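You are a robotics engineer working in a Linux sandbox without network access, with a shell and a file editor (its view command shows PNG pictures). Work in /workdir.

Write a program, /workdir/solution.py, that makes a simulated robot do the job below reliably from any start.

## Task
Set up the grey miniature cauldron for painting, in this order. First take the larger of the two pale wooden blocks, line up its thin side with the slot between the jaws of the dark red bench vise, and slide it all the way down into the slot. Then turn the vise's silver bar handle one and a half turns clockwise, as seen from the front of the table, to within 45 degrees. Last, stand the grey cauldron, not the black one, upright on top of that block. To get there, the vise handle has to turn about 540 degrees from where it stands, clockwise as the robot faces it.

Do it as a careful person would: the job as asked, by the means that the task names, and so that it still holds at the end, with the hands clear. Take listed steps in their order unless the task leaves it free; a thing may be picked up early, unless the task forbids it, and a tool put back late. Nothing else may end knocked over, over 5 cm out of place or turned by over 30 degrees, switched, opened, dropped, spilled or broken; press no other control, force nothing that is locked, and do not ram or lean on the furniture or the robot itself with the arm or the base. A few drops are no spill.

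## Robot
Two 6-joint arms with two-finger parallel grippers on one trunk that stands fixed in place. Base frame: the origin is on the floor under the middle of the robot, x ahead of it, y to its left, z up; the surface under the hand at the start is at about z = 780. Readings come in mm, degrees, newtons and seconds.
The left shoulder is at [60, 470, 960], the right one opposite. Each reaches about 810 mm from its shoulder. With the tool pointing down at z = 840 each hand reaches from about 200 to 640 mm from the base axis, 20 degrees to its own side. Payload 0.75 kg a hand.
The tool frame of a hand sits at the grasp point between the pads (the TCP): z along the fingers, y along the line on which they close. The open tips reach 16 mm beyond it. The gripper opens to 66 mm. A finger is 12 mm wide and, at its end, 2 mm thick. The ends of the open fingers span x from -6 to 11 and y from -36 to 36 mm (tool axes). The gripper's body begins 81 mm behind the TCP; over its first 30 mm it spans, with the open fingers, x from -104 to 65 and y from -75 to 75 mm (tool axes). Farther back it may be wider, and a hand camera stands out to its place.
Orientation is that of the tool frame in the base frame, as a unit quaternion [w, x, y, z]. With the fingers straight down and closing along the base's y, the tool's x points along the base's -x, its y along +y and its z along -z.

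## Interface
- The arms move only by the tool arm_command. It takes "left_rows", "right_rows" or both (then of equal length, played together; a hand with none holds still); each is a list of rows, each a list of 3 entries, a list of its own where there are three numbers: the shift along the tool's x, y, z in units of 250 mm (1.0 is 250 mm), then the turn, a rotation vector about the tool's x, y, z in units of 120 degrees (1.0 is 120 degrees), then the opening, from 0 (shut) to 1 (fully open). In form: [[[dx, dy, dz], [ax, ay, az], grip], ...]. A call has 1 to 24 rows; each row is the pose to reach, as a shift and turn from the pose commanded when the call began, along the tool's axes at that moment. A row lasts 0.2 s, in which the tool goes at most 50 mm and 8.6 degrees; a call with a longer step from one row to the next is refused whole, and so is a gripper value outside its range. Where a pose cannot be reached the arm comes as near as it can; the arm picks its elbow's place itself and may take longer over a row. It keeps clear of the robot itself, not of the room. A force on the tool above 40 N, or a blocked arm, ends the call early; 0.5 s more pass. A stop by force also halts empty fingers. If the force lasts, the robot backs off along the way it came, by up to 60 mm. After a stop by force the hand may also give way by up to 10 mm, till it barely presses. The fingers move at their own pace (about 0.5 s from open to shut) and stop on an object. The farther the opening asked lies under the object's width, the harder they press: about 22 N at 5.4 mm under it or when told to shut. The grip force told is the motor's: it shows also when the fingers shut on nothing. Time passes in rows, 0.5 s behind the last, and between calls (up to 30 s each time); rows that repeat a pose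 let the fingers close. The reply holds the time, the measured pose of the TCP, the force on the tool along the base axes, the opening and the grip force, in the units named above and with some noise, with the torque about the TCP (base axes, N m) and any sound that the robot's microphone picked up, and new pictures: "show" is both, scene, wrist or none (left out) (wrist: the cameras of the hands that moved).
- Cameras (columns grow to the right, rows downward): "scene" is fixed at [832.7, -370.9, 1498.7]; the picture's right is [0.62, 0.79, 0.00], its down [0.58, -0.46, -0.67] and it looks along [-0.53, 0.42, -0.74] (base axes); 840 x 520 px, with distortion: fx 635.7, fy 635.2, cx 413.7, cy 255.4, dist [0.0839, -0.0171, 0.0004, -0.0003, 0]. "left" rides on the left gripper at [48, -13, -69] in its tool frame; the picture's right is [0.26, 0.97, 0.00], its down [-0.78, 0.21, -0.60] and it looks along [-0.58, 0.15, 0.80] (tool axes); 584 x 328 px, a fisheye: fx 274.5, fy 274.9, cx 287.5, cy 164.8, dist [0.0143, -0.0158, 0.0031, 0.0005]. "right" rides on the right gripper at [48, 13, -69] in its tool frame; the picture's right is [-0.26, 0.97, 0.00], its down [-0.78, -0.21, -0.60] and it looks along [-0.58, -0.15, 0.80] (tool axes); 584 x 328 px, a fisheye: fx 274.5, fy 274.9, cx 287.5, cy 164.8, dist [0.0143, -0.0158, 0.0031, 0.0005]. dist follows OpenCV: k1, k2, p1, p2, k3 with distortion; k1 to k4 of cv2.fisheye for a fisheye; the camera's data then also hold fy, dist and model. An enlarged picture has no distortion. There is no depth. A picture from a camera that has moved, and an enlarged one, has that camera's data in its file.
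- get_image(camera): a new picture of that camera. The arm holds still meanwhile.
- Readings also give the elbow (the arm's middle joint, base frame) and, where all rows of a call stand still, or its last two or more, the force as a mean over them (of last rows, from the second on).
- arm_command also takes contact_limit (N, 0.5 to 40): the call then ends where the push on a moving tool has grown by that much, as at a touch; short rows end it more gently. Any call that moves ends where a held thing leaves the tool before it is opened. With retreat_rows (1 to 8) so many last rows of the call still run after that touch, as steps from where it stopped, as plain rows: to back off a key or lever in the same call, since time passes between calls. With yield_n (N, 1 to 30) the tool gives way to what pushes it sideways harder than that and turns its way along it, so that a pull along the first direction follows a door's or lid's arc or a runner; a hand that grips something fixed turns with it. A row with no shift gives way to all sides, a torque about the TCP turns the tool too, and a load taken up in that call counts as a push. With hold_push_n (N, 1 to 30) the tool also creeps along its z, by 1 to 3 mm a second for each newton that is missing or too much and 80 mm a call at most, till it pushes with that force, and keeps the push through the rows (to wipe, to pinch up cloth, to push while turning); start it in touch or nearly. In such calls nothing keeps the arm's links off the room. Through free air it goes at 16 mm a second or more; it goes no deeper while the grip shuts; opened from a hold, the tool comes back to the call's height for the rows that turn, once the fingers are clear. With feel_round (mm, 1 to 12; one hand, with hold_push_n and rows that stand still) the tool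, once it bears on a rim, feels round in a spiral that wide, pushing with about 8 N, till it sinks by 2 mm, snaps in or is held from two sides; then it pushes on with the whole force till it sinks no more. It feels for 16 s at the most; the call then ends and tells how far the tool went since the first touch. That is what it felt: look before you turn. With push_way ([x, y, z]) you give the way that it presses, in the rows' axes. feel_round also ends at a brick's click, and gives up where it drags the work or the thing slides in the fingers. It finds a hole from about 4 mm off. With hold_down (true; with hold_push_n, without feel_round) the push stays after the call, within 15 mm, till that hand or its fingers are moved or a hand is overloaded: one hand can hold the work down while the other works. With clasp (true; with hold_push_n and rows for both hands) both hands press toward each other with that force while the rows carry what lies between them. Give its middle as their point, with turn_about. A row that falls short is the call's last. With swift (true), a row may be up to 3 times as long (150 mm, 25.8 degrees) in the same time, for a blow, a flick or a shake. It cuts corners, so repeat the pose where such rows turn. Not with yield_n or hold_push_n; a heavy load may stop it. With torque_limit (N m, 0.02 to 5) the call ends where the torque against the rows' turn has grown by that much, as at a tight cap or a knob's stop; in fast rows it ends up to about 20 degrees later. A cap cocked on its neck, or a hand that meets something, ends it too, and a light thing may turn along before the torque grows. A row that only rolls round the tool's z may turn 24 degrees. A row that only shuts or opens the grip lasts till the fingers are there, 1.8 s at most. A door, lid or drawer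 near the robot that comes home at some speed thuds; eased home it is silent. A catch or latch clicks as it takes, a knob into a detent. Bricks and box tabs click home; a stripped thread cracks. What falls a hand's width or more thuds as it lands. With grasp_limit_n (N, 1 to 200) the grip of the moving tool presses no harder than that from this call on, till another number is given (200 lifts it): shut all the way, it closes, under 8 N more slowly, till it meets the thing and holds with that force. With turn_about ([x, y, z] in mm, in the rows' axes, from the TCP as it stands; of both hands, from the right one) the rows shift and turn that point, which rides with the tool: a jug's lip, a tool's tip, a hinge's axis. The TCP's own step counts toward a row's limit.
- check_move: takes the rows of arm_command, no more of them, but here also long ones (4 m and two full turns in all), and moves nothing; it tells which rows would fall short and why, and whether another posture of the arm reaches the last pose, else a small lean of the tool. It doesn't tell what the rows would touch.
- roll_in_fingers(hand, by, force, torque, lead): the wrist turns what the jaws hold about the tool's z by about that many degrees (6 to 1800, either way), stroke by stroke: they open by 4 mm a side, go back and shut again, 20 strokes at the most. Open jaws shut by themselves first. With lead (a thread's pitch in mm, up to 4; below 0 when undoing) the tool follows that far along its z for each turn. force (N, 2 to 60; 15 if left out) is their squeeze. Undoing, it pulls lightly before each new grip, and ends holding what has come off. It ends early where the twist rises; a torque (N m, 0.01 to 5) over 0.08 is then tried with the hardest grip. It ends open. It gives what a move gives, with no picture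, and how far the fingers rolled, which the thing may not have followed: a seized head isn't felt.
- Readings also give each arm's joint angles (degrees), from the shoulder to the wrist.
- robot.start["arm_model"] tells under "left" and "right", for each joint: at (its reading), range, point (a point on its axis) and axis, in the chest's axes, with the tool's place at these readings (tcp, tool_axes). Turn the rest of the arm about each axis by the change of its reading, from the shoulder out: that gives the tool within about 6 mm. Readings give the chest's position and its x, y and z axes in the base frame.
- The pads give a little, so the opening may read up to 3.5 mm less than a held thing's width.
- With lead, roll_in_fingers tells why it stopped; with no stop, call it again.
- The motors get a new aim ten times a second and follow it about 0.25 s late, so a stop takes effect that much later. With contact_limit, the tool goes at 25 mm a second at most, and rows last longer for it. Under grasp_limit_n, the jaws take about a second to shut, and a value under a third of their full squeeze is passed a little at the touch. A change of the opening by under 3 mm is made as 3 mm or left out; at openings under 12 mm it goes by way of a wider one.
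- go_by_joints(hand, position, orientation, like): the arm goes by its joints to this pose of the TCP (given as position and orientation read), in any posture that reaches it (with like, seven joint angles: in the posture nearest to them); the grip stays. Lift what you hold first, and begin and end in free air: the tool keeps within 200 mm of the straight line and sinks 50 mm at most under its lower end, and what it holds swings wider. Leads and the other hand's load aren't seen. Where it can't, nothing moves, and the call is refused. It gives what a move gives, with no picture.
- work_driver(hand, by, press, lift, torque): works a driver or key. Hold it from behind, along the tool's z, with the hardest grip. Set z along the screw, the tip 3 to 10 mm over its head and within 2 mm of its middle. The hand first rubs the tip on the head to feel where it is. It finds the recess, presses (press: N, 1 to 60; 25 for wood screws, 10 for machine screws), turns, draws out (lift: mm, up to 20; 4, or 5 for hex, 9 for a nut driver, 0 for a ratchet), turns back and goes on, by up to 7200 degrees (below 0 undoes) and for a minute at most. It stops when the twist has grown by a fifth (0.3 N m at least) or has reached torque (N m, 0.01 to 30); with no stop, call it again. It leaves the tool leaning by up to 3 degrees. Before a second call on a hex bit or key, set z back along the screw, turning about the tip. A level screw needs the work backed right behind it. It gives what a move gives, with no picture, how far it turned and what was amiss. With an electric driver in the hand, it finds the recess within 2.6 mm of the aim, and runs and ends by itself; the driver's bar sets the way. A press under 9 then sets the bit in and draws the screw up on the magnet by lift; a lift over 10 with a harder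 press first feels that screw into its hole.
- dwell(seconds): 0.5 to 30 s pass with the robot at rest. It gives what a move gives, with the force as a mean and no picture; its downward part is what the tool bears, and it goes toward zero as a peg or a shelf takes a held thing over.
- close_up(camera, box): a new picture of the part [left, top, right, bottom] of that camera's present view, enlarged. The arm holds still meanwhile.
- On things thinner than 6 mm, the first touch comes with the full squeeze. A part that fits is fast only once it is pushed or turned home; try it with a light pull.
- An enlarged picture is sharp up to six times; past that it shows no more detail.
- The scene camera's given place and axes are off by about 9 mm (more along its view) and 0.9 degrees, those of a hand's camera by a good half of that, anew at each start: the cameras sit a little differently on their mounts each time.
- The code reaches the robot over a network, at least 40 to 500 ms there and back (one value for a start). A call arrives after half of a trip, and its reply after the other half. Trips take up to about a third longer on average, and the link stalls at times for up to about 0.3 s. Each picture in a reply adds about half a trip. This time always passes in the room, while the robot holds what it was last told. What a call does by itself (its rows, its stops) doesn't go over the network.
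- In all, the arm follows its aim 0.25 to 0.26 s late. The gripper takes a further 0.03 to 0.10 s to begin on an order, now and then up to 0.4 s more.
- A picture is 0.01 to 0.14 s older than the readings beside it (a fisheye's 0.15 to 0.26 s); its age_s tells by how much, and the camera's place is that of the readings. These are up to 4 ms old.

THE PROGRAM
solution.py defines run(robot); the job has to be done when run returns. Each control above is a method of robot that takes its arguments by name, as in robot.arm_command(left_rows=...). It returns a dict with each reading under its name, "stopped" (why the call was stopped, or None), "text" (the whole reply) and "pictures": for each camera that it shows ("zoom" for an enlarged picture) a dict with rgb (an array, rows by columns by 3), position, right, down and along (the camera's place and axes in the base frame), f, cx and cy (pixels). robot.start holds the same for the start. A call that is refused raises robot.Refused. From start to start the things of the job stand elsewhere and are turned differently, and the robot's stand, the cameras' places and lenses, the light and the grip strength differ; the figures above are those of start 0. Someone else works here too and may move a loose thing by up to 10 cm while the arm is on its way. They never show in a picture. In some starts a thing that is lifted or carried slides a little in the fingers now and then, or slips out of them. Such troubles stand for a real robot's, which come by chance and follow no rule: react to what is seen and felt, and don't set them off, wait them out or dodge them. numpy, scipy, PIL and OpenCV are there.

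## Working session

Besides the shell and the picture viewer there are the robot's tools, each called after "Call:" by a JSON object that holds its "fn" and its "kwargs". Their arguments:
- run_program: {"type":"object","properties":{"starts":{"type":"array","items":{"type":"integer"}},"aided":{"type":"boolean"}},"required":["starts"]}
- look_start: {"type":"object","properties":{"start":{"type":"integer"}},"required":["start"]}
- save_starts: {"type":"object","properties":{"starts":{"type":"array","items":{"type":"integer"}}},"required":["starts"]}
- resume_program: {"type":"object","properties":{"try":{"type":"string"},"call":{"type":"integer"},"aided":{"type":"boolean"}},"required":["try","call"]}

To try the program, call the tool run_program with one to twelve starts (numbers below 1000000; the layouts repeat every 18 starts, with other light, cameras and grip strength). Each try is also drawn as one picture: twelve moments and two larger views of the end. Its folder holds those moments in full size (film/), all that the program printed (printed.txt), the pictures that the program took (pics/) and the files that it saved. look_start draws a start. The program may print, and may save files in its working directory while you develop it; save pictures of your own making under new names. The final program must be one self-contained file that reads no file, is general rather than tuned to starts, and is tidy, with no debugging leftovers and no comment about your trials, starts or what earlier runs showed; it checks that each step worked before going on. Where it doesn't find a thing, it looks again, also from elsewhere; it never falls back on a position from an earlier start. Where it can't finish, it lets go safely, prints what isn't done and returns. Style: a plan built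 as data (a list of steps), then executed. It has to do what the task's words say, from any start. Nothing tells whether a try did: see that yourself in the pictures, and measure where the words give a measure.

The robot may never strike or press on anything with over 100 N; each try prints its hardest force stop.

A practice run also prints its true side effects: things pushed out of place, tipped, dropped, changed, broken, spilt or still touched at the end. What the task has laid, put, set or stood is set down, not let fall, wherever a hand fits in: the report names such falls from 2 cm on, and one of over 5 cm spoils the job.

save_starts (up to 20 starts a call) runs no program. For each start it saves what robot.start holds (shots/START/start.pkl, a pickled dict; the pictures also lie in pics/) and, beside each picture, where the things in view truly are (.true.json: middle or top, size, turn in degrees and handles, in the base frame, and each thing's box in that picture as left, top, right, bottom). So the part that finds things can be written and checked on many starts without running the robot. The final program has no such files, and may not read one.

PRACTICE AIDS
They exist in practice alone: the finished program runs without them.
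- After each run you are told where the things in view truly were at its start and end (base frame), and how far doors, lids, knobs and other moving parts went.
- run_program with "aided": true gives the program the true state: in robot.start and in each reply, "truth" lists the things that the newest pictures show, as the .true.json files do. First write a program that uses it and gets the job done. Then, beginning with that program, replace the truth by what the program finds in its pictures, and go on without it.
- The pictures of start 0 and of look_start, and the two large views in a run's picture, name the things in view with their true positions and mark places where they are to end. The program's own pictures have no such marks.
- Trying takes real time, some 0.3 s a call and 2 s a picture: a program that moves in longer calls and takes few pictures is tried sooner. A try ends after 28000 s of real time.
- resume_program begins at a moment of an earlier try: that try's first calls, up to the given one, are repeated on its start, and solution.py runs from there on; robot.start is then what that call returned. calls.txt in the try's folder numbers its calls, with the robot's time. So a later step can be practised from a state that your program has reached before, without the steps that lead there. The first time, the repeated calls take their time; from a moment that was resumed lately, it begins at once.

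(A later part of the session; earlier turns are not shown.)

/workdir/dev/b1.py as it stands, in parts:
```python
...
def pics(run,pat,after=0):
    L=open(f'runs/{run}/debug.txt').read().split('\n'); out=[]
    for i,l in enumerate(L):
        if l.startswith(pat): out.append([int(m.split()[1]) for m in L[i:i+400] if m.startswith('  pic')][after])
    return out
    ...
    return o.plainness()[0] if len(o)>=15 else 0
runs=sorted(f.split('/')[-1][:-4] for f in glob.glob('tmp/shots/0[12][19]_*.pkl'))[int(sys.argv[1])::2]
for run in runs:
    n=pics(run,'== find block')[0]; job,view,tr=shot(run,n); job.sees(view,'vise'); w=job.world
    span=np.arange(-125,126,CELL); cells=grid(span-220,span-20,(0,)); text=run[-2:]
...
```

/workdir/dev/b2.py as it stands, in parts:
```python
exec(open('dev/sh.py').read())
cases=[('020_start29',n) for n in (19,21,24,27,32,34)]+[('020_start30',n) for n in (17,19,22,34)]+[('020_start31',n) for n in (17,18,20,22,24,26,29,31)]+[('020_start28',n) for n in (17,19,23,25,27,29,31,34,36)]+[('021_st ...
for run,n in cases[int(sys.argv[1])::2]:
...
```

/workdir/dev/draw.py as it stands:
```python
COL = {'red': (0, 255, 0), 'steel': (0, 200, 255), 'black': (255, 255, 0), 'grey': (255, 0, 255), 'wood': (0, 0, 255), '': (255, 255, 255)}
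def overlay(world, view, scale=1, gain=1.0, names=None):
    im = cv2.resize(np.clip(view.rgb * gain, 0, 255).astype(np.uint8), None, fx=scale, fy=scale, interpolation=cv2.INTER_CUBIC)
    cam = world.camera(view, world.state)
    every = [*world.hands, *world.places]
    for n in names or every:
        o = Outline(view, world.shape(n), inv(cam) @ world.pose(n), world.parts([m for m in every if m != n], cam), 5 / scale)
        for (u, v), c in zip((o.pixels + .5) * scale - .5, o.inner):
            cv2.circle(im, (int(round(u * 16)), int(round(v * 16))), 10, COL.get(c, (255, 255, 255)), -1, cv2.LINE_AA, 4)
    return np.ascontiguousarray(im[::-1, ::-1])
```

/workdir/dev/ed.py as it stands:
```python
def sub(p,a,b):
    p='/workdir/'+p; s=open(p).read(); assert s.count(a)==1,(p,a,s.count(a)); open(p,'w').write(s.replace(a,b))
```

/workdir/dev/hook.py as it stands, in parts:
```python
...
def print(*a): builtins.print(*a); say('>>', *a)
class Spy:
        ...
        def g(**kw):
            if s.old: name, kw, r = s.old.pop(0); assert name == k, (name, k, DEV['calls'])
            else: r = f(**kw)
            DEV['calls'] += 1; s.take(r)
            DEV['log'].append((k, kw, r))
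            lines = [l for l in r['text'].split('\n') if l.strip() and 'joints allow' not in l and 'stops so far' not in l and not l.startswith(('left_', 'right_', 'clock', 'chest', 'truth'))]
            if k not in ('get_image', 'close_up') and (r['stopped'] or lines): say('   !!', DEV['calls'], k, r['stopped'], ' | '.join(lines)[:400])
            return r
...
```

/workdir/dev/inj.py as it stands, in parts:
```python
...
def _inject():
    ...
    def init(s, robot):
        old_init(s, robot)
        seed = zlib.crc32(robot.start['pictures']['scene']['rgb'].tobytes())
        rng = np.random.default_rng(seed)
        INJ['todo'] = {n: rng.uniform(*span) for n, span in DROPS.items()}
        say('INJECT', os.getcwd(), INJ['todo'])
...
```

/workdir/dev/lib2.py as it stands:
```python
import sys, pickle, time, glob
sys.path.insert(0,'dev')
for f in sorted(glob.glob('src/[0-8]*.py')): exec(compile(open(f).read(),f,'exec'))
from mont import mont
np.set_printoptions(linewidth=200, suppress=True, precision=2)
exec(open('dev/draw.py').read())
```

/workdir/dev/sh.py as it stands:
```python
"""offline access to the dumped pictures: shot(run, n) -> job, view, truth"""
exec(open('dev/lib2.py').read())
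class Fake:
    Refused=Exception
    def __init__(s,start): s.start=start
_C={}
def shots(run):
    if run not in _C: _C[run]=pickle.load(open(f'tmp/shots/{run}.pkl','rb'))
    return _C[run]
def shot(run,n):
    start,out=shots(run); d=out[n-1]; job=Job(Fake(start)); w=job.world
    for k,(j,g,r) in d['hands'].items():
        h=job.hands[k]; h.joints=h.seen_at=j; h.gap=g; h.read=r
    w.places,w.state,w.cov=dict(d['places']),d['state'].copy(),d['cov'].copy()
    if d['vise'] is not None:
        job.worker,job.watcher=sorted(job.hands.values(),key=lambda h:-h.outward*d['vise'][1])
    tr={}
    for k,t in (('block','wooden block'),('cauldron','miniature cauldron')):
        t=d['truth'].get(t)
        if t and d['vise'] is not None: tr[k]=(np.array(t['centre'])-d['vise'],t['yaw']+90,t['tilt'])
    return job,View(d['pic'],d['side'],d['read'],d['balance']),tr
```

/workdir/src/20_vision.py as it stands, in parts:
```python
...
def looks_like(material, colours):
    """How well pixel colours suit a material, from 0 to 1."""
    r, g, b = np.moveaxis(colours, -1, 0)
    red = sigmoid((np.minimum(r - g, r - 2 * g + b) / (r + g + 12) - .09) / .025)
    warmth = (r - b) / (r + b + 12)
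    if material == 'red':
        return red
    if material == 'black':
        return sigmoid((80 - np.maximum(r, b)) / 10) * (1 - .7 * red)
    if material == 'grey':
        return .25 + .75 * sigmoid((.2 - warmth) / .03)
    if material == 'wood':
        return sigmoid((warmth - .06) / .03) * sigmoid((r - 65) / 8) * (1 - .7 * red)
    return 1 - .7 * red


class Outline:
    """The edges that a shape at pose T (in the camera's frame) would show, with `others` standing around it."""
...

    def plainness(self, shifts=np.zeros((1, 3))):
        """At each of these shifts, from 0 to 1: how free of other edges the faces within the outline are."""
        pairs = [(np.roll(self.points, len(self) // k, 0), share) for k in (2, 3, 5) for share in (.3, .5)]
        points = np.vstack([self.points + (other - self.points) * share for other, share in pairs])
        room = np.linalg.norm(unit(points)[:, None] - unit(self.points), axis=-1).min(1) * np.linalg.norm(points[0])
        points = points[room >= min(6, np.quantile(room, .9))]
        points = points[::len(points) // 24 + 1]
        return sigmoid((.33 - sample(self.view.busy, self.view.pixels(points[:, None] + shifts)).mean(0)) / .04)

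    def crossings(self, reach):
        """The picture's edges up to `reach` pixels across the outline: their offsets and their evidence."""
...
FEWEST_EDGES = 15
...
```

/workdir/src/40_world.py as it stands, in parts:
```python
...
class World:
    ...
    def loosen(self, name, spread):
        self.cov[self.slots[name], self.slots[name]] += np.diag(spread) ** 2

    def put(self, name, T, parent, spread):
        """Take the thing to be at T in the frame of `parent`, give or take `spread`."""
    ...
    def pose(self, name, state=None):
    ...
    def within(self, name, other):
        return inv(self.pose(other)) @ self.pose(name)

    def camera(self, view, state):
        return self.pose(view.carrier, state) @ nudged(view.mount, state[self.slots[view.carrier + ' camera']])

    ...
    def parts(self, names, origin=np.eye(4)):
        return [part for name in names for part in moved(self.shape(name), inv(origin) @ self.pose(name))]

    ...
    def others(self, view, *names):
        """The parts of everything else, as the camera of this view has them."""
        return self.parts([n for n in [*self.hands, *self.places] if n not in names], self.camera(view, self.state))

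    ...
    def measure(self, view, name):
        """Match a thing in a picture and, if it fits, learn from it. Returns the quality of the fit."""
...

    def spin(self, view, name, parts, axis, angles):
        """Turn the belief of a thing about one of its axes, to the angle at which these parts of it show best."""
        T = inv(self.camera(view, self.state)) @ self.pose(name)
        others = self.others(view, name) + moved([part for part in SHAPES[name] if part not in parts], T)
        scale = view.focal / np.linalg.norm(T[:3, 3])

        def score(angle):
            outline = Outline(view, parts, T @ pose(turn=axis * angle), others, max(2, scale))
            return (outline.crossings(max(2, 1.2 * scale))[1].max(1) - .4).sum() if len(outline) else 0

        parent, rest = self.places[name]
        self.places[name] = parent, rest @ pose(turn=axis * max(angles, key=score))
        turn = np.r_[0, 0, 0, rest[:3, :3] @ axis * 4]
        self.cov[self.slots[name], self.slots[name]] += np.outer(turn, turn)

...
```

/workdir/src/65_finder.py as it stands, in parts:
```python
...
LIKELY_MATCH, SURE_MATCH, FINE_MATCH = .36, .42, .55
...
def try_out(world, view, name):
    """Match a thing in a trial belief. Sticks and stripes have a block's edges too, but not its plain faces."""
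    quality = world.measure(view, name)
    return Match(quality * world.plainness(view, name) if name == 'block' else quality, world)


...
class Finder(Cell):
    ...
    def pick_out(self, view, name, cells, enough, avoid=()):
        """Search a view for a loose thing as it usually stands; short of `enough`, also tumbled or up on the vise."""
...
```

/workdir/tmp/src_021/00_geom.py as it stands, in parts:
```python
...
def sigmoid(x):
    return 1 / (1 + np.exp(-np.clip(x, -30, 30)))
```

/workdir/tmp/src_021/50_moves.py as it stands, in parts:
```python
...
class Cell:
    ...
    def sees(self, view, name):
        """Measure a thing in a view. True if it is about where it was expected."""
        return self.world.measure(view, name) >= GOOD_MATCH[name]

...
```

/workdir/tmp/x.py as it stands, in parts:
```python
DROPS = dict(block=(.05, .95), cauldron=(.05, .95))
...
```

```bash
cd /workdir && export OMP_NUM_THREADS=1; cat > dev/b3.py <<'E'
exec(open('dev/sh.py').read())
def pics(run,pat,after=0):
    L=open(f'runs/{run}/debug.txt').read().split('\n'); out=[]
    for i,l in enumerate(L):
        if l.startswith(pat): out.append([int(m.split()[1]) for m in L[i:i+400] if m.startswith('  pic')][after])
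    return out
def stats(w,view):
    o=Outline(view,w.parts(['block'],w.camera(view,w.state)),np.eye(4),w.others(view,'block'))
    sc=view.focal/np.linalg.norm(o.points[0]); g=o.crossings(max(1,.8*sc))[1].max(1)
    return '%.2f p%.2f q20/35 %.2f %.2f s%.2f'%(g.mean(),o.plainness()[0],*np.quantile(g,[.2,.35]),(g>.3).mean())
if sys.argv[1]=='0':
  for run in sorted(f.split('/')[-1][:-4] for f in glob.glob('tmp/shots/0[12][19]_*.pkl')):
    n=pics(run,'== find block')[0]; text=run[-2:]
    for k in (n,n+2):
        job,view,tr=shot(run,k); w=job.world
        if view.fisheye: job.sees(view,'vise')
        elif run[-2:]=='43': continue
        w.put('block',pose(tr['block'][0]),'vise',(3,3,1,.5,.5,3)); w.measure(view,'block'); text+=' | '+stats(w,view)
    print(text,flush=True)
else:
  for run,n,c in [('020_start29',21,None),('020_start31',24,None),('020_start28',36,None),('020_start31',17,(13,77)),('020_start31',29,(-126,-163)),('020_start31',22,(-117,-162)),('020_start30',34,(-103,-52)),('020_start28',31,(-130,-165)),('020_start28',34,(-61,130)),('020_start30',17,(-62,228))]:
    job,view,tr=shot(run,n); w=job.world
    if c: job.sees(view,'vise')
    cell=np.r_[c,0] if c else w.within('block','vise')[:3,3]*(1,1,0); w.places.pop('block',None)
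    f=job.pick_out(view,'block',[cell],FINE_MATCH); T=f.world.within('block','vise')
    print(run[-2:],n,'far' if c else 'zoom','TRUE' if np.linalg.norm(T[:3,3]-tr['block'][0])<10 else 'false','%.2f'%f.quality,stats(f.world,view),flush=True)
E
(python3 dev/b3.py 0 > tmp/d1.txt 2>&1 & python3 dev/b3.py 1 > tmp/d2.txt 2>&1; wait); cat tmp/d1.txt tmp/d2.txt | sed 's/0\././g; s/q20.35//g'
```

```text
20 | .78 p.96  .71 .83 s.91 | .74 p1.00  .60 .75 s.97
22 | .74 p.98  .62 .74 s.91 | .73 p1.00  .57 .70 s.97
27 | .71 p.99  .53 .78 s.84 | .71 p1.00  .54 .69 s.96
t4 | .73 p1.00  .57 .77 s.88 | .68 p1.00  .50 .64 s.94
34 | .75 p.99  .63 .77 s.91 | .72 p1.00  .58 .70 s.95
35 | .77 p.91  .68 .86 s.86 | .75 p1.00  .58 .75 s.98
36 | .72 p1.00  .66 .78 s.87 | .73 p1.00  .59 .71 s.95
37 | .75 p.95  .57 .78 s.92 | .71 p1.00  .54 .70 s.96
38 | .80 p.91  .80 .84 s.90 | .74 p1.00  .57 .72 s.97
39 | .69 p.99  .61 .71 s.87 | .65 p1.00  .46 .59 s.93
40 | .77 p.97  .68 .80 s.93 | .71 p1.00  .56 .70 s.96
41 | .74 p.99  .63 .79 s.90 | .70 p1.00  .51 .65 s.98
42 | .72 p.99  .59 .71 s.90 | .62 p1.00  .38 .61 s.87
43 | .66 p.99  .52 .65 s.84
29 21 zoom false .36 .50 p.94  .03 .07 s.55
31 24 zoom false .46 .55 p.99  .01 .05 s.60
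28 36 zoom TRUE .66 .81 p1.00  .67 .77 s1.00
31 17 far TRUE .45 .58 p.99  .21 .49 s.74
31 29 far false .42 .46 p.94  .00 .03 s.54
31 22 far false .50 .66 p.96  .05 .83 s.77
30 34 far false .44 .55 p.89  .07 .24 s.58
28 31 far false .37 .48 p1.00  .02 .05 s.51
28 34 far TRUE .58 .78 p.93  .73 .84 s.91
30 17 far TRUE .70 .89 p.93  .87 .92 s1.00
```

```bash
cd /workdir && export OMP_NUM_THREADS=1; python3 - <<'E'
exec(open('/workdir/dev/ed.py').read())
s=open('src/40_world.py').read()
a=s.index("    def plainness("); b=s.index("    def spin(")
s=s[:a]+'''    def solidity(self, view, name):
        """From 0 to 1: whether a thing shows edges nearly all round, and plain faces between them."""
        outline = Outline(view, self.parts([name], self.camera(view, self.state)), np.eye(4), self.others(view, name))
        if len(outline) < FEWEST_EDGES:
            return 0.0
        evidence = outline.crossings(max(1, .8 * view.focal / np.linalg.norm(outline.points[0])))[1].max(1)
        return sigmoid((np.mean(evidence > .3) - .68) / .05) * outline.plainness()[0]

'''+s[b:]
open('src/40_world.py','w').write(s)
sub('src/65_finder.py',"world.plainness(view, name)","world.solidity(view, name)")
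sub('src/65_finder.py',"Sticks and stripes have a block's edges too, but not its plain faces.","Flat wooden things have some of a block's edges too, so a block must look solid.")
sub('src/20_vision.py',"sigmoid((r - 65) / 8)","sigmoid((r - 52) / 8)")
E
cat > dev/b4.py <<'E'
exec(open('dev/sh.py').read())
_ll=looks_like
res={}
for thr in (65,52,42):
    def looks_like(m,c):
        if m!='wood': return _ll(m,c)
        r=c[...,0]; return _ll(m,c)/np.maximum(sigmoid((r-52)/8),1e-6)*sigmoid((r-thr)/8)
    Q=[];E_=[]
    for run in sorted(f.split('/')[-1][:-4] for f in glob.glob('tmp/shots/021_*.pkl')):
        for d in shots(run)[1]:
            if d['places'].get('block',' ')[0] in ('left','right'):
                job,view,tr=shot(run,d['n']); w=job.world; w.loosen('block',[2,.5,2,1,4,1]); q=w.measure(view,'block'); w.measure(view,'vise')
                Q.append(q); E_.append(np.abs(w.within('block','vise')[:3,3]-tr['block'][0]).max())
    print(thr,len(Q),np.quantile(Q,[0,.02,.1,.5]),np.quantile(E_,[.5,.9,.98,1]),flush=True)
E
python3 dev/b4.py; (echo; echo "DROPS = dict(block=(.05, .95), cauldron=(.05, .95))"; cat dev/inj.py) > tmp/x.py; ./build.sh dev tmp/x.py
```

```text
65 116 [0.14 0.28 0.35 0.53] [0.83 1.45 1.91 1.99]
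52 116 [0.25 0.36 0.43 0.59] [0.81 1.45 1.92 1.99]
42 116 [0.31 0.4  0.47 0.62] [0.8  1.48 1.92 1.99]
1590 solution.py
```

```bash
cd /workdir && python3 - <<'E'
exec(open('/workdir/dev/ed.py').read())
sub('src/20_vision.py',"sigmoid((r - 52) / 8)","sigmoid((r - 45) / 8)")
sub('dev/inj.py',"INJ['todo'] = {n: rng.uniform(*span) for n, span in DROPS.items()}","INJ['todo'] = {n: int(os.getcwd()[-1]) / 10 + .05 for n in DROPS}")
E
(echo; echo "DROPS = ('block', 'cauldron')"; cat dev/inj.py) > tmp/x.py; ./build.sh dev tmp/x.py
```

```text
1590 solution.py
```

Call:
{"fn": "run_program", "kwargs": {"starts": [43,104,105,106,107,108], "aided": true}}

```text
start 43: the program ran to its end; ended at 354 s after 178 calls; force stops 0; side effects: none; picture: runs/022_start43/film.png
truly, at the start (base frame, mm): wooden block middle [410.0, -50.0, 800.0], turned -90.0 degrees; vise jaws top [631.0, -80.0, 810.0], turned -90.0 degrees; vise handle middle [531.0, -80.0, 824.0], turned to 0.0 degrees (shut -1440.0, open 3720.0); miniature cauldron middle [410.0, -170.0, 804.0], turned -90.0 degrees; grey cauldron bail middle [428.0, -170.0, 813.0], turned to -115.0 degrees (shut -115.0, open 115.0); blank card tag middle [525.0, -265.0, 780.0], turned -87.0 degrees; rubber stamp middle [600.0, -250.0, 818.0], turned -85.0 degrees; ink pad middle [595.0, -410.0, 788.0], turned -90.0 degrees; craft stick middle [559.0, -198.0, 781.0], turned 2.0 degrees; craft stick middle [555.0, -182.0, 781.0], turned 1.0 degrees; craft stick middle [559.0, -166.0, 781.0], turned -1.0 degrees; craft stick middle [555.0, -150.0, 781.0], turned -2.0 degrees; right outlet switch middle [590.0, -535.0, 824.0], turned to 12.0 degrees (shut -12.0, open 12.0); sanding disc middle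 [736.0, -280.0, 860.0], turned to 0.0 degrees (shut 0.0, open 360.0); vise jaw middle [605.0, -80.0, 824.0], slid to 0.0 (shut 31.0, open -12.0); sander switch middle [785.0, -346.0, 834.0], turned to -12.0 degrees (shut -12.0, open 12.0)
truly, at the end (base frame, mm): wooden block middle [632.0, -79.0, 830.0], turned -90.0 degrees; vise handle middle [536.0, -80.0, 824.0], turned to 545.3 degrees (shut -1440.0, open 3720.0); miniature cauldron middle [634.0, -76.0, 874.0], turned -151.0 degrees; blank card tag middle [525.0, -265.0, 780.0], turned -87.0 degrees; wooden disc middle [538.0, 180.0, 785.0], turned -90.0 degrees; rubber stamp middle [600.0, -250.0, 818.0], turned -85.0 degrees; craft stick middle [559.0, -198.0, 781.0], turned 2.0 degrees; craft stick middle [555.0, -182.0, 781.0], turned 1.0 degrees; ink pad middle [595.0, -410.0, 788.0], turned -90.0 degrees; craft stick middle [559.0, -166.0, 781.0], turned -1.0 degrees; craft stick middle [555.0, -150.0, 781.0], turned -2.0 degrees; right outlet switch middle [590.0, -535.0, 824.0], turned to 12.0 degrees (shut -12.0, open 12.0); short dowel middle [600.0, 112.0, 784.0], turned 2.0 degrees; grey cauldron bail middle [643.0, -91.0, 883.0], turned to -115.0 degrees (shut -115.0, open 115.0); vise jaw middle [610.0, -80.0, 824.0], slid to 4.5 (shut 31.0, open -12.0); wooden cube middle [615.0, 515.0, 795.0], turned -105.0 degrees
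truly, parts that move: vise handle turns from -1440 (shut) to 3720 (open) degrees: 0 at the start, 0 to 545.3 on the way, 545.3 at the end; grey cauldron bail turns from -115 (shut) to 115 (open) degrees: -115 at the start, -115 to -115 on the way, -115 at the end; right outlet switch turns from -12 (shut) to 12 (open) degrees: 12 at the start, 12 to 12 on the way, 12 at the end; sanding disc turns from 0 (shut) to 360 (open) degrees: 0 at the start, 0 to 0 on the way, 0 at the end; vise jaw slides from 31 (shut) to -12 (open) mm: 0 at the start, 0 to 4.5 on the way, 4.5 at the end; sander switch turns from -12 (shut) to 12 (open) degrees: -12 at the start, -12 to -12 on the way, -12 at the end; turntable plate turns from 0 (shut) to 360 (open) degrees: -0 at the start, -0 to -0 on the way, -0 at the end
Setback in "slide the block down into the slot": the load has slipped out of the fingers.
Setback in "stand the grey cauldron on the block": the load has slipped out of the fingers.
Done. The handle has turned 545 degrees.
END 353.5 calls 178 cpu 110.2

start 104: the program ran to its end; ended at 336 s after 151 calls; force stops 0; side effects: cauldron grey was dropped, not set down; picture: runs/022_start104/film.png
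truly, at the start (base frame, mm): wooden block middle [410.0, -50.0, 800.0], turned -90.0 degrees; vise jaws top [631.0, -80.0, 810.0], turned -90.0 degrees; vise handle middle [531.0, -80.0, 824.0], turned to 0.0 degrees (shut -1440.0, open 3720.0); miniature cauldron middle [410.0, -170.0, 804.0], turned -90.0 degrees; grey cauldron bail middle [428.0, -170.0, 813.0], turned to -115.0 degrees (shut -115.0, open 115.0); blank card tag middle [525.0, -265.0, 780.0], turned -87.0 degrees; wooden disc middle [538.0, 180.0, 785.0], turned -90.0 degrees; rubber stamp middle [600.0, -250.0, 818.0], turned -85.0 degrees; craft stick middle [559.0, -198.0, 781.0], turned 2.0 degrees; craft stick middle [555.0, -182.0, 781.0], turned 1.0 degrees; craft stick middle [559.0, -166.0, 781.0], turned -1.0 degrees; craft stick middle [555.0, -150.0, 781.0], turned -2.0 degrees; short dowel middle [600.0, 112.0, 784.0], turned 2.0 degrees; ink pad middle [595.0, -410.0, 788.0], turned -90.0 degrees; short dowel middle [606.0, 92.0, 784.0], turned -1.0 degrees; short dowel middle [612.0, 72.0, 784.0], turned -4.0 degrees
truly, at the end (base frame, mm): wooden block middle [632.0, -81.0, 830.0], turned -90.0 degrees; vise jaws top [631.0, -80.0, 810.0], turned -90.0 degrees; vise handle middle [536.0, -80.0, 824.0], turned to 547.0 degrees (shut -1440.0, open 3720.0); miniature cauldron middle [499.0, -147.0, 806.0], turned -121.0 degrees; blank card tag middle [525.0, -265.0, 780.0], turned -87.0 degrees; grey cauldron bail middle [516.0, -156.0, 808.0], turned to -115.0 degrees (shut -115.0, open 115.0); wooden disc middle [538.0, 180.0, 785.0], turned -90.0 degrees; rubber stamp middle [600.0, -250.0, 818.0], turned -85.0 degrees; craft stick middle [559.0, -198.0, 781.0], turned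 2.0 degrees; ink pad middle [595.0, -410.0, 788.0], turned -90.0 degrees; craft stick middle [555.0, -182.0, 781.0], turned 1.0 degrees; craft stick middle [555.0, -150.0, 781.0], turned -2.0 degrees; craft stick middle [572.0, -169.0, 781.0], turned 2.0 degrees; vise jaw middle [610.0, -80.0, 824.0], slid to 4.6 (shut 31.0, open -12.0); short dowel middle [600.0, 112.0, 784.0], turned 2.0 degrees; wooden cube middle [615.0, 515.0, 795.0], turned -105.0 degrees
truly, parts that move: vise handle turns from -1440 (shut) to 3720 (open) degrees: 0 at the start, 0 to 547 on the way, 547 at the end; grey cauldron bail turns from -115 (shut) to 115 (open) degrees: -115 at the start, -115 to -115 on the way, -115 at the end; vise jaw slides from 31 (shut) to -12 (open) mm: 0 at the start, 0 to 4.6 on the way, 4.6 at the end; turntable plate turns from 0 (shut) to 360 (open) degrees: -0 at the start, -0 to -0 on the way, -0 at the end; sanding disc turns from 0 (shut) to 360 (open) degrees: 0 at the start, 0 to 0 on the way, 0 at the end
Setback in "slide the block down into the slot": the load has slipped out of the fingers.
Setback in "stand the grey cauldron on the block": the load has slipped out of the fingers.
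Setback in "find the vise and its handle": there is no clear way for the arm.
Setback in "find the vise and its handle": there is no clear way for the arm.
Setback in "find the vise and its handle": there is no clear way for the arm.
Setback in "find the vise and its handle": there is no clear way for the arm.
Setback in "find the vise and its handle": there is no clear way for the arm.
Setback in "find the vise and its handle": there is no clear way for the arm.
Not done: find the vise and its handle; find the grey cauldron; slide the block down into the slot; turn the handle one and a half turns clockwise; stand the grey cauldron on the block; take the hands clear.
END 336.2 calls 151 cpu 92.8

start 105: the program ran to its end; ended at 2544 s after 434 calls; force stops 0; side effects: cauldron grey tipped; cauldron grey was dropped, not set down; picture: runs/022_start105/film.png
truly, at the start (base frame, mm): wooden block middle [410.0, 150.0, 800.0], turned -90.0 degrees; vise jaws top [631.0, 120.0, 810.0], turned -90.0 degrees; vise handle middle [531.0, 120.0, 824.0], turned to 0.0 degrees (shut -1440.0, open 3720.0); miniature cauldron middle [410.0, 30.0, 804.0], turned -90.0 degrees; grey cauldron bail middle [428.0, 30.0, 813.0], turned to -115.0 degrees (shut -115.0, open 115.0); blank card tag middle [525.0, -65.0, 780.0], turned -87.0 degrees; craft stick middle [559.0, 2.0, 781.0], turned 2.0 degrees; rubber stamp middle [600.0, -50.0, 818.0], turned -85.0 degrees; craft stick middle [555.0, 18.0, 781.0], turned 1.0 degrees; craft stick middle [559.0, 34.0, 781.0], turned -1.0 degrees; craft stick middle [555.0, 50.0, 781.0], turned -2.0 degrees; ink pad middle [595.0, -210.0, 788.0], turned -90.0 degrees; vise jaw middle [605.0, 120.0, 824.0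], slid to 0.0 (shut 31.0, open -12.0); sanding disc middle [736.0, -80.0, 860.0], turned to 0.0 degrees (shut 0.0, open 360.0); wooden disc middle [538.0, 380.0, 785.0], turned -90.0 degrees
truly, at the end (base frame, mm): wooden block middle [632.0, 121.0, 830.0], turned 166.0 degrees; vise jaws top [631.0, 120.0, 810.0], turned -90.0 degrees; vise handle middle [536.0, 120.0, 824.0], turned to 539.1 degrees (shut -1440.0, open 3720.0); miniature cauldron middle [519.0, -109.0, 804.0], turned 66.0 degrees; wooden disc middle [538.0, 380.0, 785.0], turned -90.0 degrees; right outlet switch middle [590.0, -335.0, 824.0], turned to 12.0 degrees (shut -12.0, open 12.0); short dowel middle [600.0, 312.0, 784.0], turned 2.0 degrees; short dowel middle [606.0, 292.0, 784.0], turned -1.0 degrees; ink pad middle [595.0, -210.0, 788.0], turned -90.0 degrees; short dowel middle [612.0, 272.0, 784.0], turned -4.0 degrees; grey cauldron bail middle [537.0, -116.0, 784.0], turned to -81.6 degrees (shut -115.0, open 115.0); vise jaw middle [609.0, 120.0, 824.0], slid to 4.5 (shut 31.0, open -12.0); blank card tag middle [525.0, -65.0, 780.0], turned -87.0 degrees; craft stick middle [555.0, 50.0, 781.0], turned -2.0 degrees; craft stick middle [559.0, 34.0, 781.0], turned -1.0 degrees; rubber stamp middle [600.0, -50.0, 818.0], turned -85.0 degrees
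truly, parts that move: vise handle turns from -1440 (shut) to 3720 (open) degrees: 0 at the start, -1.2 to 539.1 on the way, 539.1 at the end; grey cauldron bail turns from -115 (shut) to 115 (open) degrees: -115 at the start, -115 to -79.1 on the way, -81.6 at the end; vise jaw slides from 31 (shut) to -12 (open) mm: 0 at the start, 0 to 4.5 on the way, 4.5 at the end; sanding disc turns from 0 (shut) to 360 (open) degrees: 0 at the start, 0 to 0 on the way, 0 at the end; right outlet switch turns from -12 (shut) to 12 (open) degrees: 12 at the start, 12 to 12 on the way, 12 at the end; turntable plate turns from 0 (shut) to 360 (open) degrees: -0 at the start, -0 to -0 on the way, -0 at the end
Setback in "slide the block down into the slot": the load has slipped out of the fingers.
Setback in "stand the grey cauldron on the block": the load has slipped out of the fingers.
Setback in "stand the grey cauldron on the block": the cauldron is not to be seen.
Setback in "find the grey cauldron": the check after it has failed.
Setback in "find the grey cauldron": the check after it has failed.
Setback in "find the grey cauldron": the check after it has failed.
Setback in "find the grey cauldron": the check after it has failed.
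Setback in "find the grey cauldron": the check after it has failed.
Not done: find the grey cauldron; slide the block down into the slot; turn the handle one and a half turns clockwise; stand the grey cauldron on the block; take the hands clear.
END 2543.8 calls 434 cpu 2498.6

start 106: the program ran to its end; ended at 947 s after 155 calls; force stops 0; side effects: none; picture: runs/022_start106/film.png
truly, at the start (base frame, mm): wooden block middle [410.0, -50.0, 800.0], turned -90.0 degrees; vise jaws top [631.0, -80.0, 810.0], turned -90.0 degrees; vise handle middle [531.0, -80.0, 824.0], turned to 0.0 degrees (shut -1440.0, open 3720.0); miniature cauldron middle [410.0, -170.0, 804.0], turned -90.0 degrees; grey cauldron bail middle [428.0, -170.0, 813.0], turned to -115.0 degrees (shut -115.0, open 115.0); wooden disc middle [538.0, 180.0, 785.0], turned -90.0 degrees; blank card tag middle [525.0, -265.0, 780.0], turned -87.0 degrees; vise jaw middle [605.0, -80.0, 824.0], slid to 0.0 (shut 31.0, open -12.0); short dowel middle [600.0, 112.0, 784.0], turned 2.0 degrees; short dowel middle [606.0, 92.0, 784.0], turned -1.0 degrees; short dowel middle [612.0, 72.0, 784.0], turned -4.0 degrees; craft stick middle [555.0, -182.0, 781.0], turned 1.0 degrees; craft stick middle [559.0, -198.0, 781.0], turned 2.0 degrees; craft stick middle [559.0, -166.0, 781.0], turned -1.0 degrees; craft stick middle [555.0, -150.0, 781.0], turned -2.0 degrees; rubber stamp middle [600.0, -250.0, 818.0], turned -85.0 degrees
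truly, at the end (base frame, mm): wooden block middle [567.0, -14.0, 792.0], turned -55.0 degrees; vise jaws top [631.0, -80.0, 810.0], turned -90.0 degrees; vise handle middle [531.0, -80.0, 824.0], turned to 0.0 degrees (shut -1440.0, open 3720.0); miniature cauldron middle [410.0, -170.0, 804.0], turned -90.0 degrees; grey cauldron bail middle [428.0, -170.0, 813.0], turned to -115.0 degrees (shut -115.0, open 115.0); blank card tag middle [525.0, -265.0, 780.0], turned -87.0 degrees; rubber stamp middle [600.0, -250.0, 818.0], turned -85.0 degrees; craft stick middle [559.0, -198.0, 781.0], turned 2.0 degrees; wooden disc middle [538.0, 180.0, 785.0], turned -90.0 degrees; ink pad middle [595.0, -410.0, 788.0], turned -90.0 degrees; craft stick middle [555.0, -182.0, 781.0], turned 1.0 degrees; craft stick middle [559.0, -166.0, 781.0], turned -1.0 degrees; craft stick middle [555.0, -150.0, 781.0], turned -2.0 degrees; vise jaw middle [605.0, -80.0, 824.0], slid to 0.0 (shut 31.0, open -12.0); short dowel middle [600.0, 112.0, 784.0], turned 2.0 degrees; wooden cube middle [615.0, 515.0, 795.0], turned -105.0 degrees
truly, parts that move: vise handle turns from -1440 (shut) to 3720 (open) degrees: 0 at the start, 0 to 0 on the way, 0 at the end; grey cauldron bail turns from -115 (shut) to 115 (open) degrees: -115 at the start, -115 to -115 on the way, -115 at the end; vise jaw slides from 31 (shut) to -12 (open) mm: 0 at the start, 0 to 0 on the way, 0 at the end; sanding disc turns from 0 (shut) to 360 (open) degrees: 0 at the start, 0 to 0 on the way, 0 at the end; turntable plate turns from 0 (shut) to 360 (open) degrees: -0 at the start, -0 to -0 on the way, -0 at the end; right outlet switch turns from -12 (shut) to 12 (open) degrees: 12 at the start, 12 to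 12 on the way, 12 at the end; sander switch turns from -12 (shut) to 12 (open) degrees: -12 at the start, -12 to -12 on the way, -12 at the end
Setback in "slide the block down into the slot": the load has slipped out of the fingers.
Setback in "slide the block down into the slot": there is no room to take hold of the block.
Setback in "slide the block down into the slot": there is no room to take hold of the block.
Setback in "slide the block down into the slot": the block is not to be seen.
Setback in "slide the block down into the slot": there is no room to take hold of the block.
Setback in "slide the block down into the slot": there is no room to take hold of the block.
Setback in "slide the block down into the slot": the block is not to be seen.
Setback in "slide the block down into the slot": there is no room to take hold of the block.
Not done: slide the block down into the slot; turn the handle one and a half turns clockwise; stand the grey cauldron on the block; take the hands clear.
END 947.0 calls 155 cpu 751.1

start 107: the program ran to its end; ended at 565 s after 213 calls; force stops 0; side effects: dowel short was pushed out of place; dowel short was pushed out of place; picture: runs/022_start107/film.png
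truly, at the start (base frame, mm): wooden block middle [410.0, 150.0, 800.0], turned -90.0 degrees; vise jaws top [631.0, 120.0, 810.0], turned -90.0 degrees; vise handle middle [531.0, 120.0, 824.0], turned to 0.0 degrees (shut -1440.0, open 3720.0); miniature cauldron middle [410.0, 30.0, 804.0], turned -90.0 degrees; grey cauldron bail middle [428.0, 30.0, 813.0], turned to -115.0 degrees (shut -115.0, open 115.0); blank card tag middle [525.0, -65.0, 780.0], turned -87.0 degrees; craft stick middle [555.0, 18.0, 781.0], turned 1.0 degrees; craft stick middle [559.0, 2.0, 781.0], turned 2.0 degrees; craft stick middle [559.0, 34.0, 781.0], turned -1.0 degrees; craft stick middle [555.0, 50.0, 781.0], turned -2.0 degrees; rubber stamp middle [600.0, -50.0, 818.0], turned -85.0 degrees; wooden disc middle [538.0, 380.0, 785.0], turned -90.0 degrees; vise jaw middle [605.0, 120.0, 824.0], slid to 0.0 (shut 31.0, open -12.0); short dowel middle [600.0, 312.0, 784.0], turned 2.0 degrees; short dowel middle [606.0, 292.0, 784.0], turned -1.0 degrees; short dowel middle [612.0, 272.0, 784.0], turned -4.0 degrees
truly, at the end (base frame, mm): wooden block middle [633.0, 120.0, 830.0], turned -89.0 degrees; vise jaws top [631.0, 120.0, 810.0], turned -90.0 degrees; vise handle middle [536.0, 120.0, 824.0], turned to 549.3 degrees (shut -1440.0, open 3720.0); miniature cauldron middle [638.0, 120.0, 874.0], turned -29.0 degrees; right outlet switch middle [590.0, -335.0, 824.0], turned to 12.0 degrees (shut -12.0, open 12.0); wooden disc middle [538.0, 380.0, 785.0], turned -90.0 degrees; ink pad middle [595.0, -210.0, 788.0], turned -90.0 degrees; short dowel middle [602.0, 351.0, 784.0], turned 2.0 degrees; short dowel middle [613.0, 348.0, 784.0], turned 2.0 degrees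; short dowel middle [623.0, 330.0, 784.0], turned -11.0 degrees; grey cauldron bail middle [646.0, 135.0, 883.0], turned to -115.0 degrees (shut -115.0, open 115.0); vise jaw middle [610.0, 120.0, 824.0], slid to 4.6 (shut 31.0, open -12.0); blank card tag middle [525.0, -65.0, 780.0], turned -87.0 degrees; craft stick middle [556.0, 59.0, 781.0], turned -12.0 degrees; rubber stamp middle [600.0, -50.0, 818.0], turned -85.0 degrees; craft stick middle [559.0, 34.0, 781.0], turned -1.0 degrees
truly, parts that move: vise handle turns from -1440 (shut) to 3720 (open) degrees: 0 at the start, 0 to 549.3 on the way, 549.3 at the end; grey cauldron bail turns from -115 (shut) to 115 (open) degrees: -115 at the start, -115 to -101.3 on the way, -115 at the end; vise jaw slides from 31 (shut) to -12 (open) mm: 0 at the start, 0 to 4.6 on the way, 4.6 at the end; right outlet switch turns from -12 (shut) to 12 (open) degrees: 12 at the start, 12 to 12 on the way, 12 at the end; sanding disc turns from 0 (shut) to 360 (open) degrees: 0 at the start, 0 to 0 on the way, 0 at the end; sander switch turns from -12 (shut) to 12 (open) degrees: -12 at the start, -12 to -12 on the way, -12 at the end; turntable plate turns from 0 (shut) to 360 (open) degrees: -0 at the start, -0 to -0 on the way, -0 at the end
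Setback in "slide the block down into the slot": the load has slipped out of the fingers.
Setback in "stand the grey cauldron on the block": the load has slipped out of the fingers.
Done. The handle has turned 549 degrees.
END 564.7 calls 213 cpu 326.5

start 108: the program ran to its end; ended at 640 s after 233 calls; force stops 0; side effects: none; picture: runs/022_start108/film.png
truly, at the start (base frame, mm): wooden block middle [410.0, -50.0, 800.0], turned -90.0 degrees; vise jaws top [631.0, -80.0, 810.0], turned -90.0 degrees; vise handle middle [531.0, -80.0, 824.0], turned to 0.0 degrees (shut -1440.0, open 3720.0); miniature cauldron middle [410.0, -170.0, 804.0], turned -90.0 degrees; wooden disc middle [538.0, 180.0, 785.0], turned -90.0 degrees; grey cauldron bail middle [428.0, -170.0, 813.0], turned to -115.0 degrees (shut -115.0, open 115.0); short dowel middle [600.0, 112.0, 784.0], turned 2.0 degrees; short dowel middle [606.0, 92.0, 784.0], turned -1.0 degrees; short dowel middle [612.0, 72.0, 784.0], turned -4.0 degrees; vise jaw middle [605.0, -80.0, 824.0], slid to 0.0 (shut 31.0, open -12.0); blank card tag middle [525.0, -265.0, 780.0], turned -87.0 degrees; craft stick middle [555.0, -150.0, 781.0], turned -2.0 degrees; craft stick middle [559.0, -198.0, 781.0], turned 2.0 degrees; craft stick middle [555.0, -182.0, 781.0], turned 1.0 degrees; rubber stamp middle [600.0, -250.0, 818.0], turned -85.0 degrees; craft stick middle [559.0, -166.0, 781.0], turned -1.0 degrees
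truly, at the end (base frame, mm): wooden block middle [632.0, -79.0, 830.0], turned -90.0 degrees; vise jaws top [631.0, -80.0, 810.0], turned -90.0 degrees; vise handle middle [536.0, -80.0, 824.0], turned to 549.5 degrees (shut -1440.0, open 3720.0); miniature cauldron middle [634.0, -75.0, 874.0], turned -12.0 degrees; blank card tag middle [525.0, -265.0, 780.0], turned -87.0 degrees; wooden disc middle [538.0, 180.0, 785.0], turned -90.0 degrees; rubber stamp middle [601.0, -251.0, 818.0], turned -85.0 degrees; craft stick middle [559.0, -198.0, 781.0], turned 2.0 degrees; ink pad middle [595.0, -410.0, 788.0], turned -90.0 degrees; craft stick middle [555.0, -182.0, 781.0], turned 1.0 degrees; craft stick middle [558.0, -156.0, 781.0], turned -10.0 degrees; craft stick middle [554.0, -135.0, 781.0], turned -5.0 degrees; right outlet switch middle [590.0, -535.0, 824.0], turned to 12.0 degrees (shut -12.0, open 12.0); short dowel middle [600.0, 112.0, 784.0], turned 2.0 degrees; vise jaw middle [610.0, -80.0, 824.0], slid to 4.6 (shut 31.0, open -12.0); craft stick middle [684.0, 287.0, 783.0], turned -43.0 degrees
truly, parts that move: vise handle turns from -1440 (shut) to 3720 (open) degrees: 0 at the start, 0 to 549.5 on the way, 549.5 at the end; grey cauldron bail turns from -115 (shut) to 115 (open) degrees: -115 at the start, -115 to -114.7 on the way, -115 at the end; vise jaw slides from 31 (shut) to -12 (open) mm: 0 at the start, 0 to 4.6 on the way, 4.6 at the end; turntable plate turns from 0 (shut) to 360 (open) degrees: -0 at the start, -0 to -0 on the way, -0 at the end; sanding disc turns from 0 (shut) to 360 (open) degrees: 0 at the start, 0 to 0 on the way, 0 at the end; right outlet switch turns from -12 (shut) to 12 (open) degrees: 12 at the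 start, 12 to 12 on the way, 12 at the end
Setback in "slide the block down into the slot": the load has slipped out of the fingers.
Setback in "stand the grey cauldron on the block": the load has slipped out of the fingers.
Setback in "stand the grey cauldron on the block": the block is not to be seen in the slot.
Done. The handle has turned 550 degrees.
END 639.6 calls 233 cpu 342.9
```

```bash
cd /workdir; wc -l src/*.py; cat build.sh; ls runs | tail -12
```

```text
   96 src/00_geom.py
  124 src/10_shapes.py
  203 src/20_vision.py
  162 src/30_arm.py
  146 src/40_world.py
  181 src/50_moves.py
   68 src/60_loads.py
  160 src/65_finder.py
  304 src/70_job.py
 1444 total
#!/bin/bash
# usage: build.sh [dev]
cd /workdir
if [ "$1" = dev ]; then cat src/[0-8]*.py dev/draw.py $2 dev/hook.py > solution.py; else cat src/[0-8]*.py > solution.py; fi
python3 -c "compile(open('solution.py').read(),'solution.py','exec')" && wc -l solution.py
021_start38
021_start39
021_start40
021_start41
021_start42
021_start43
022_start104
022_start105
022_start106
022_start107
022_start108
022_start43
```

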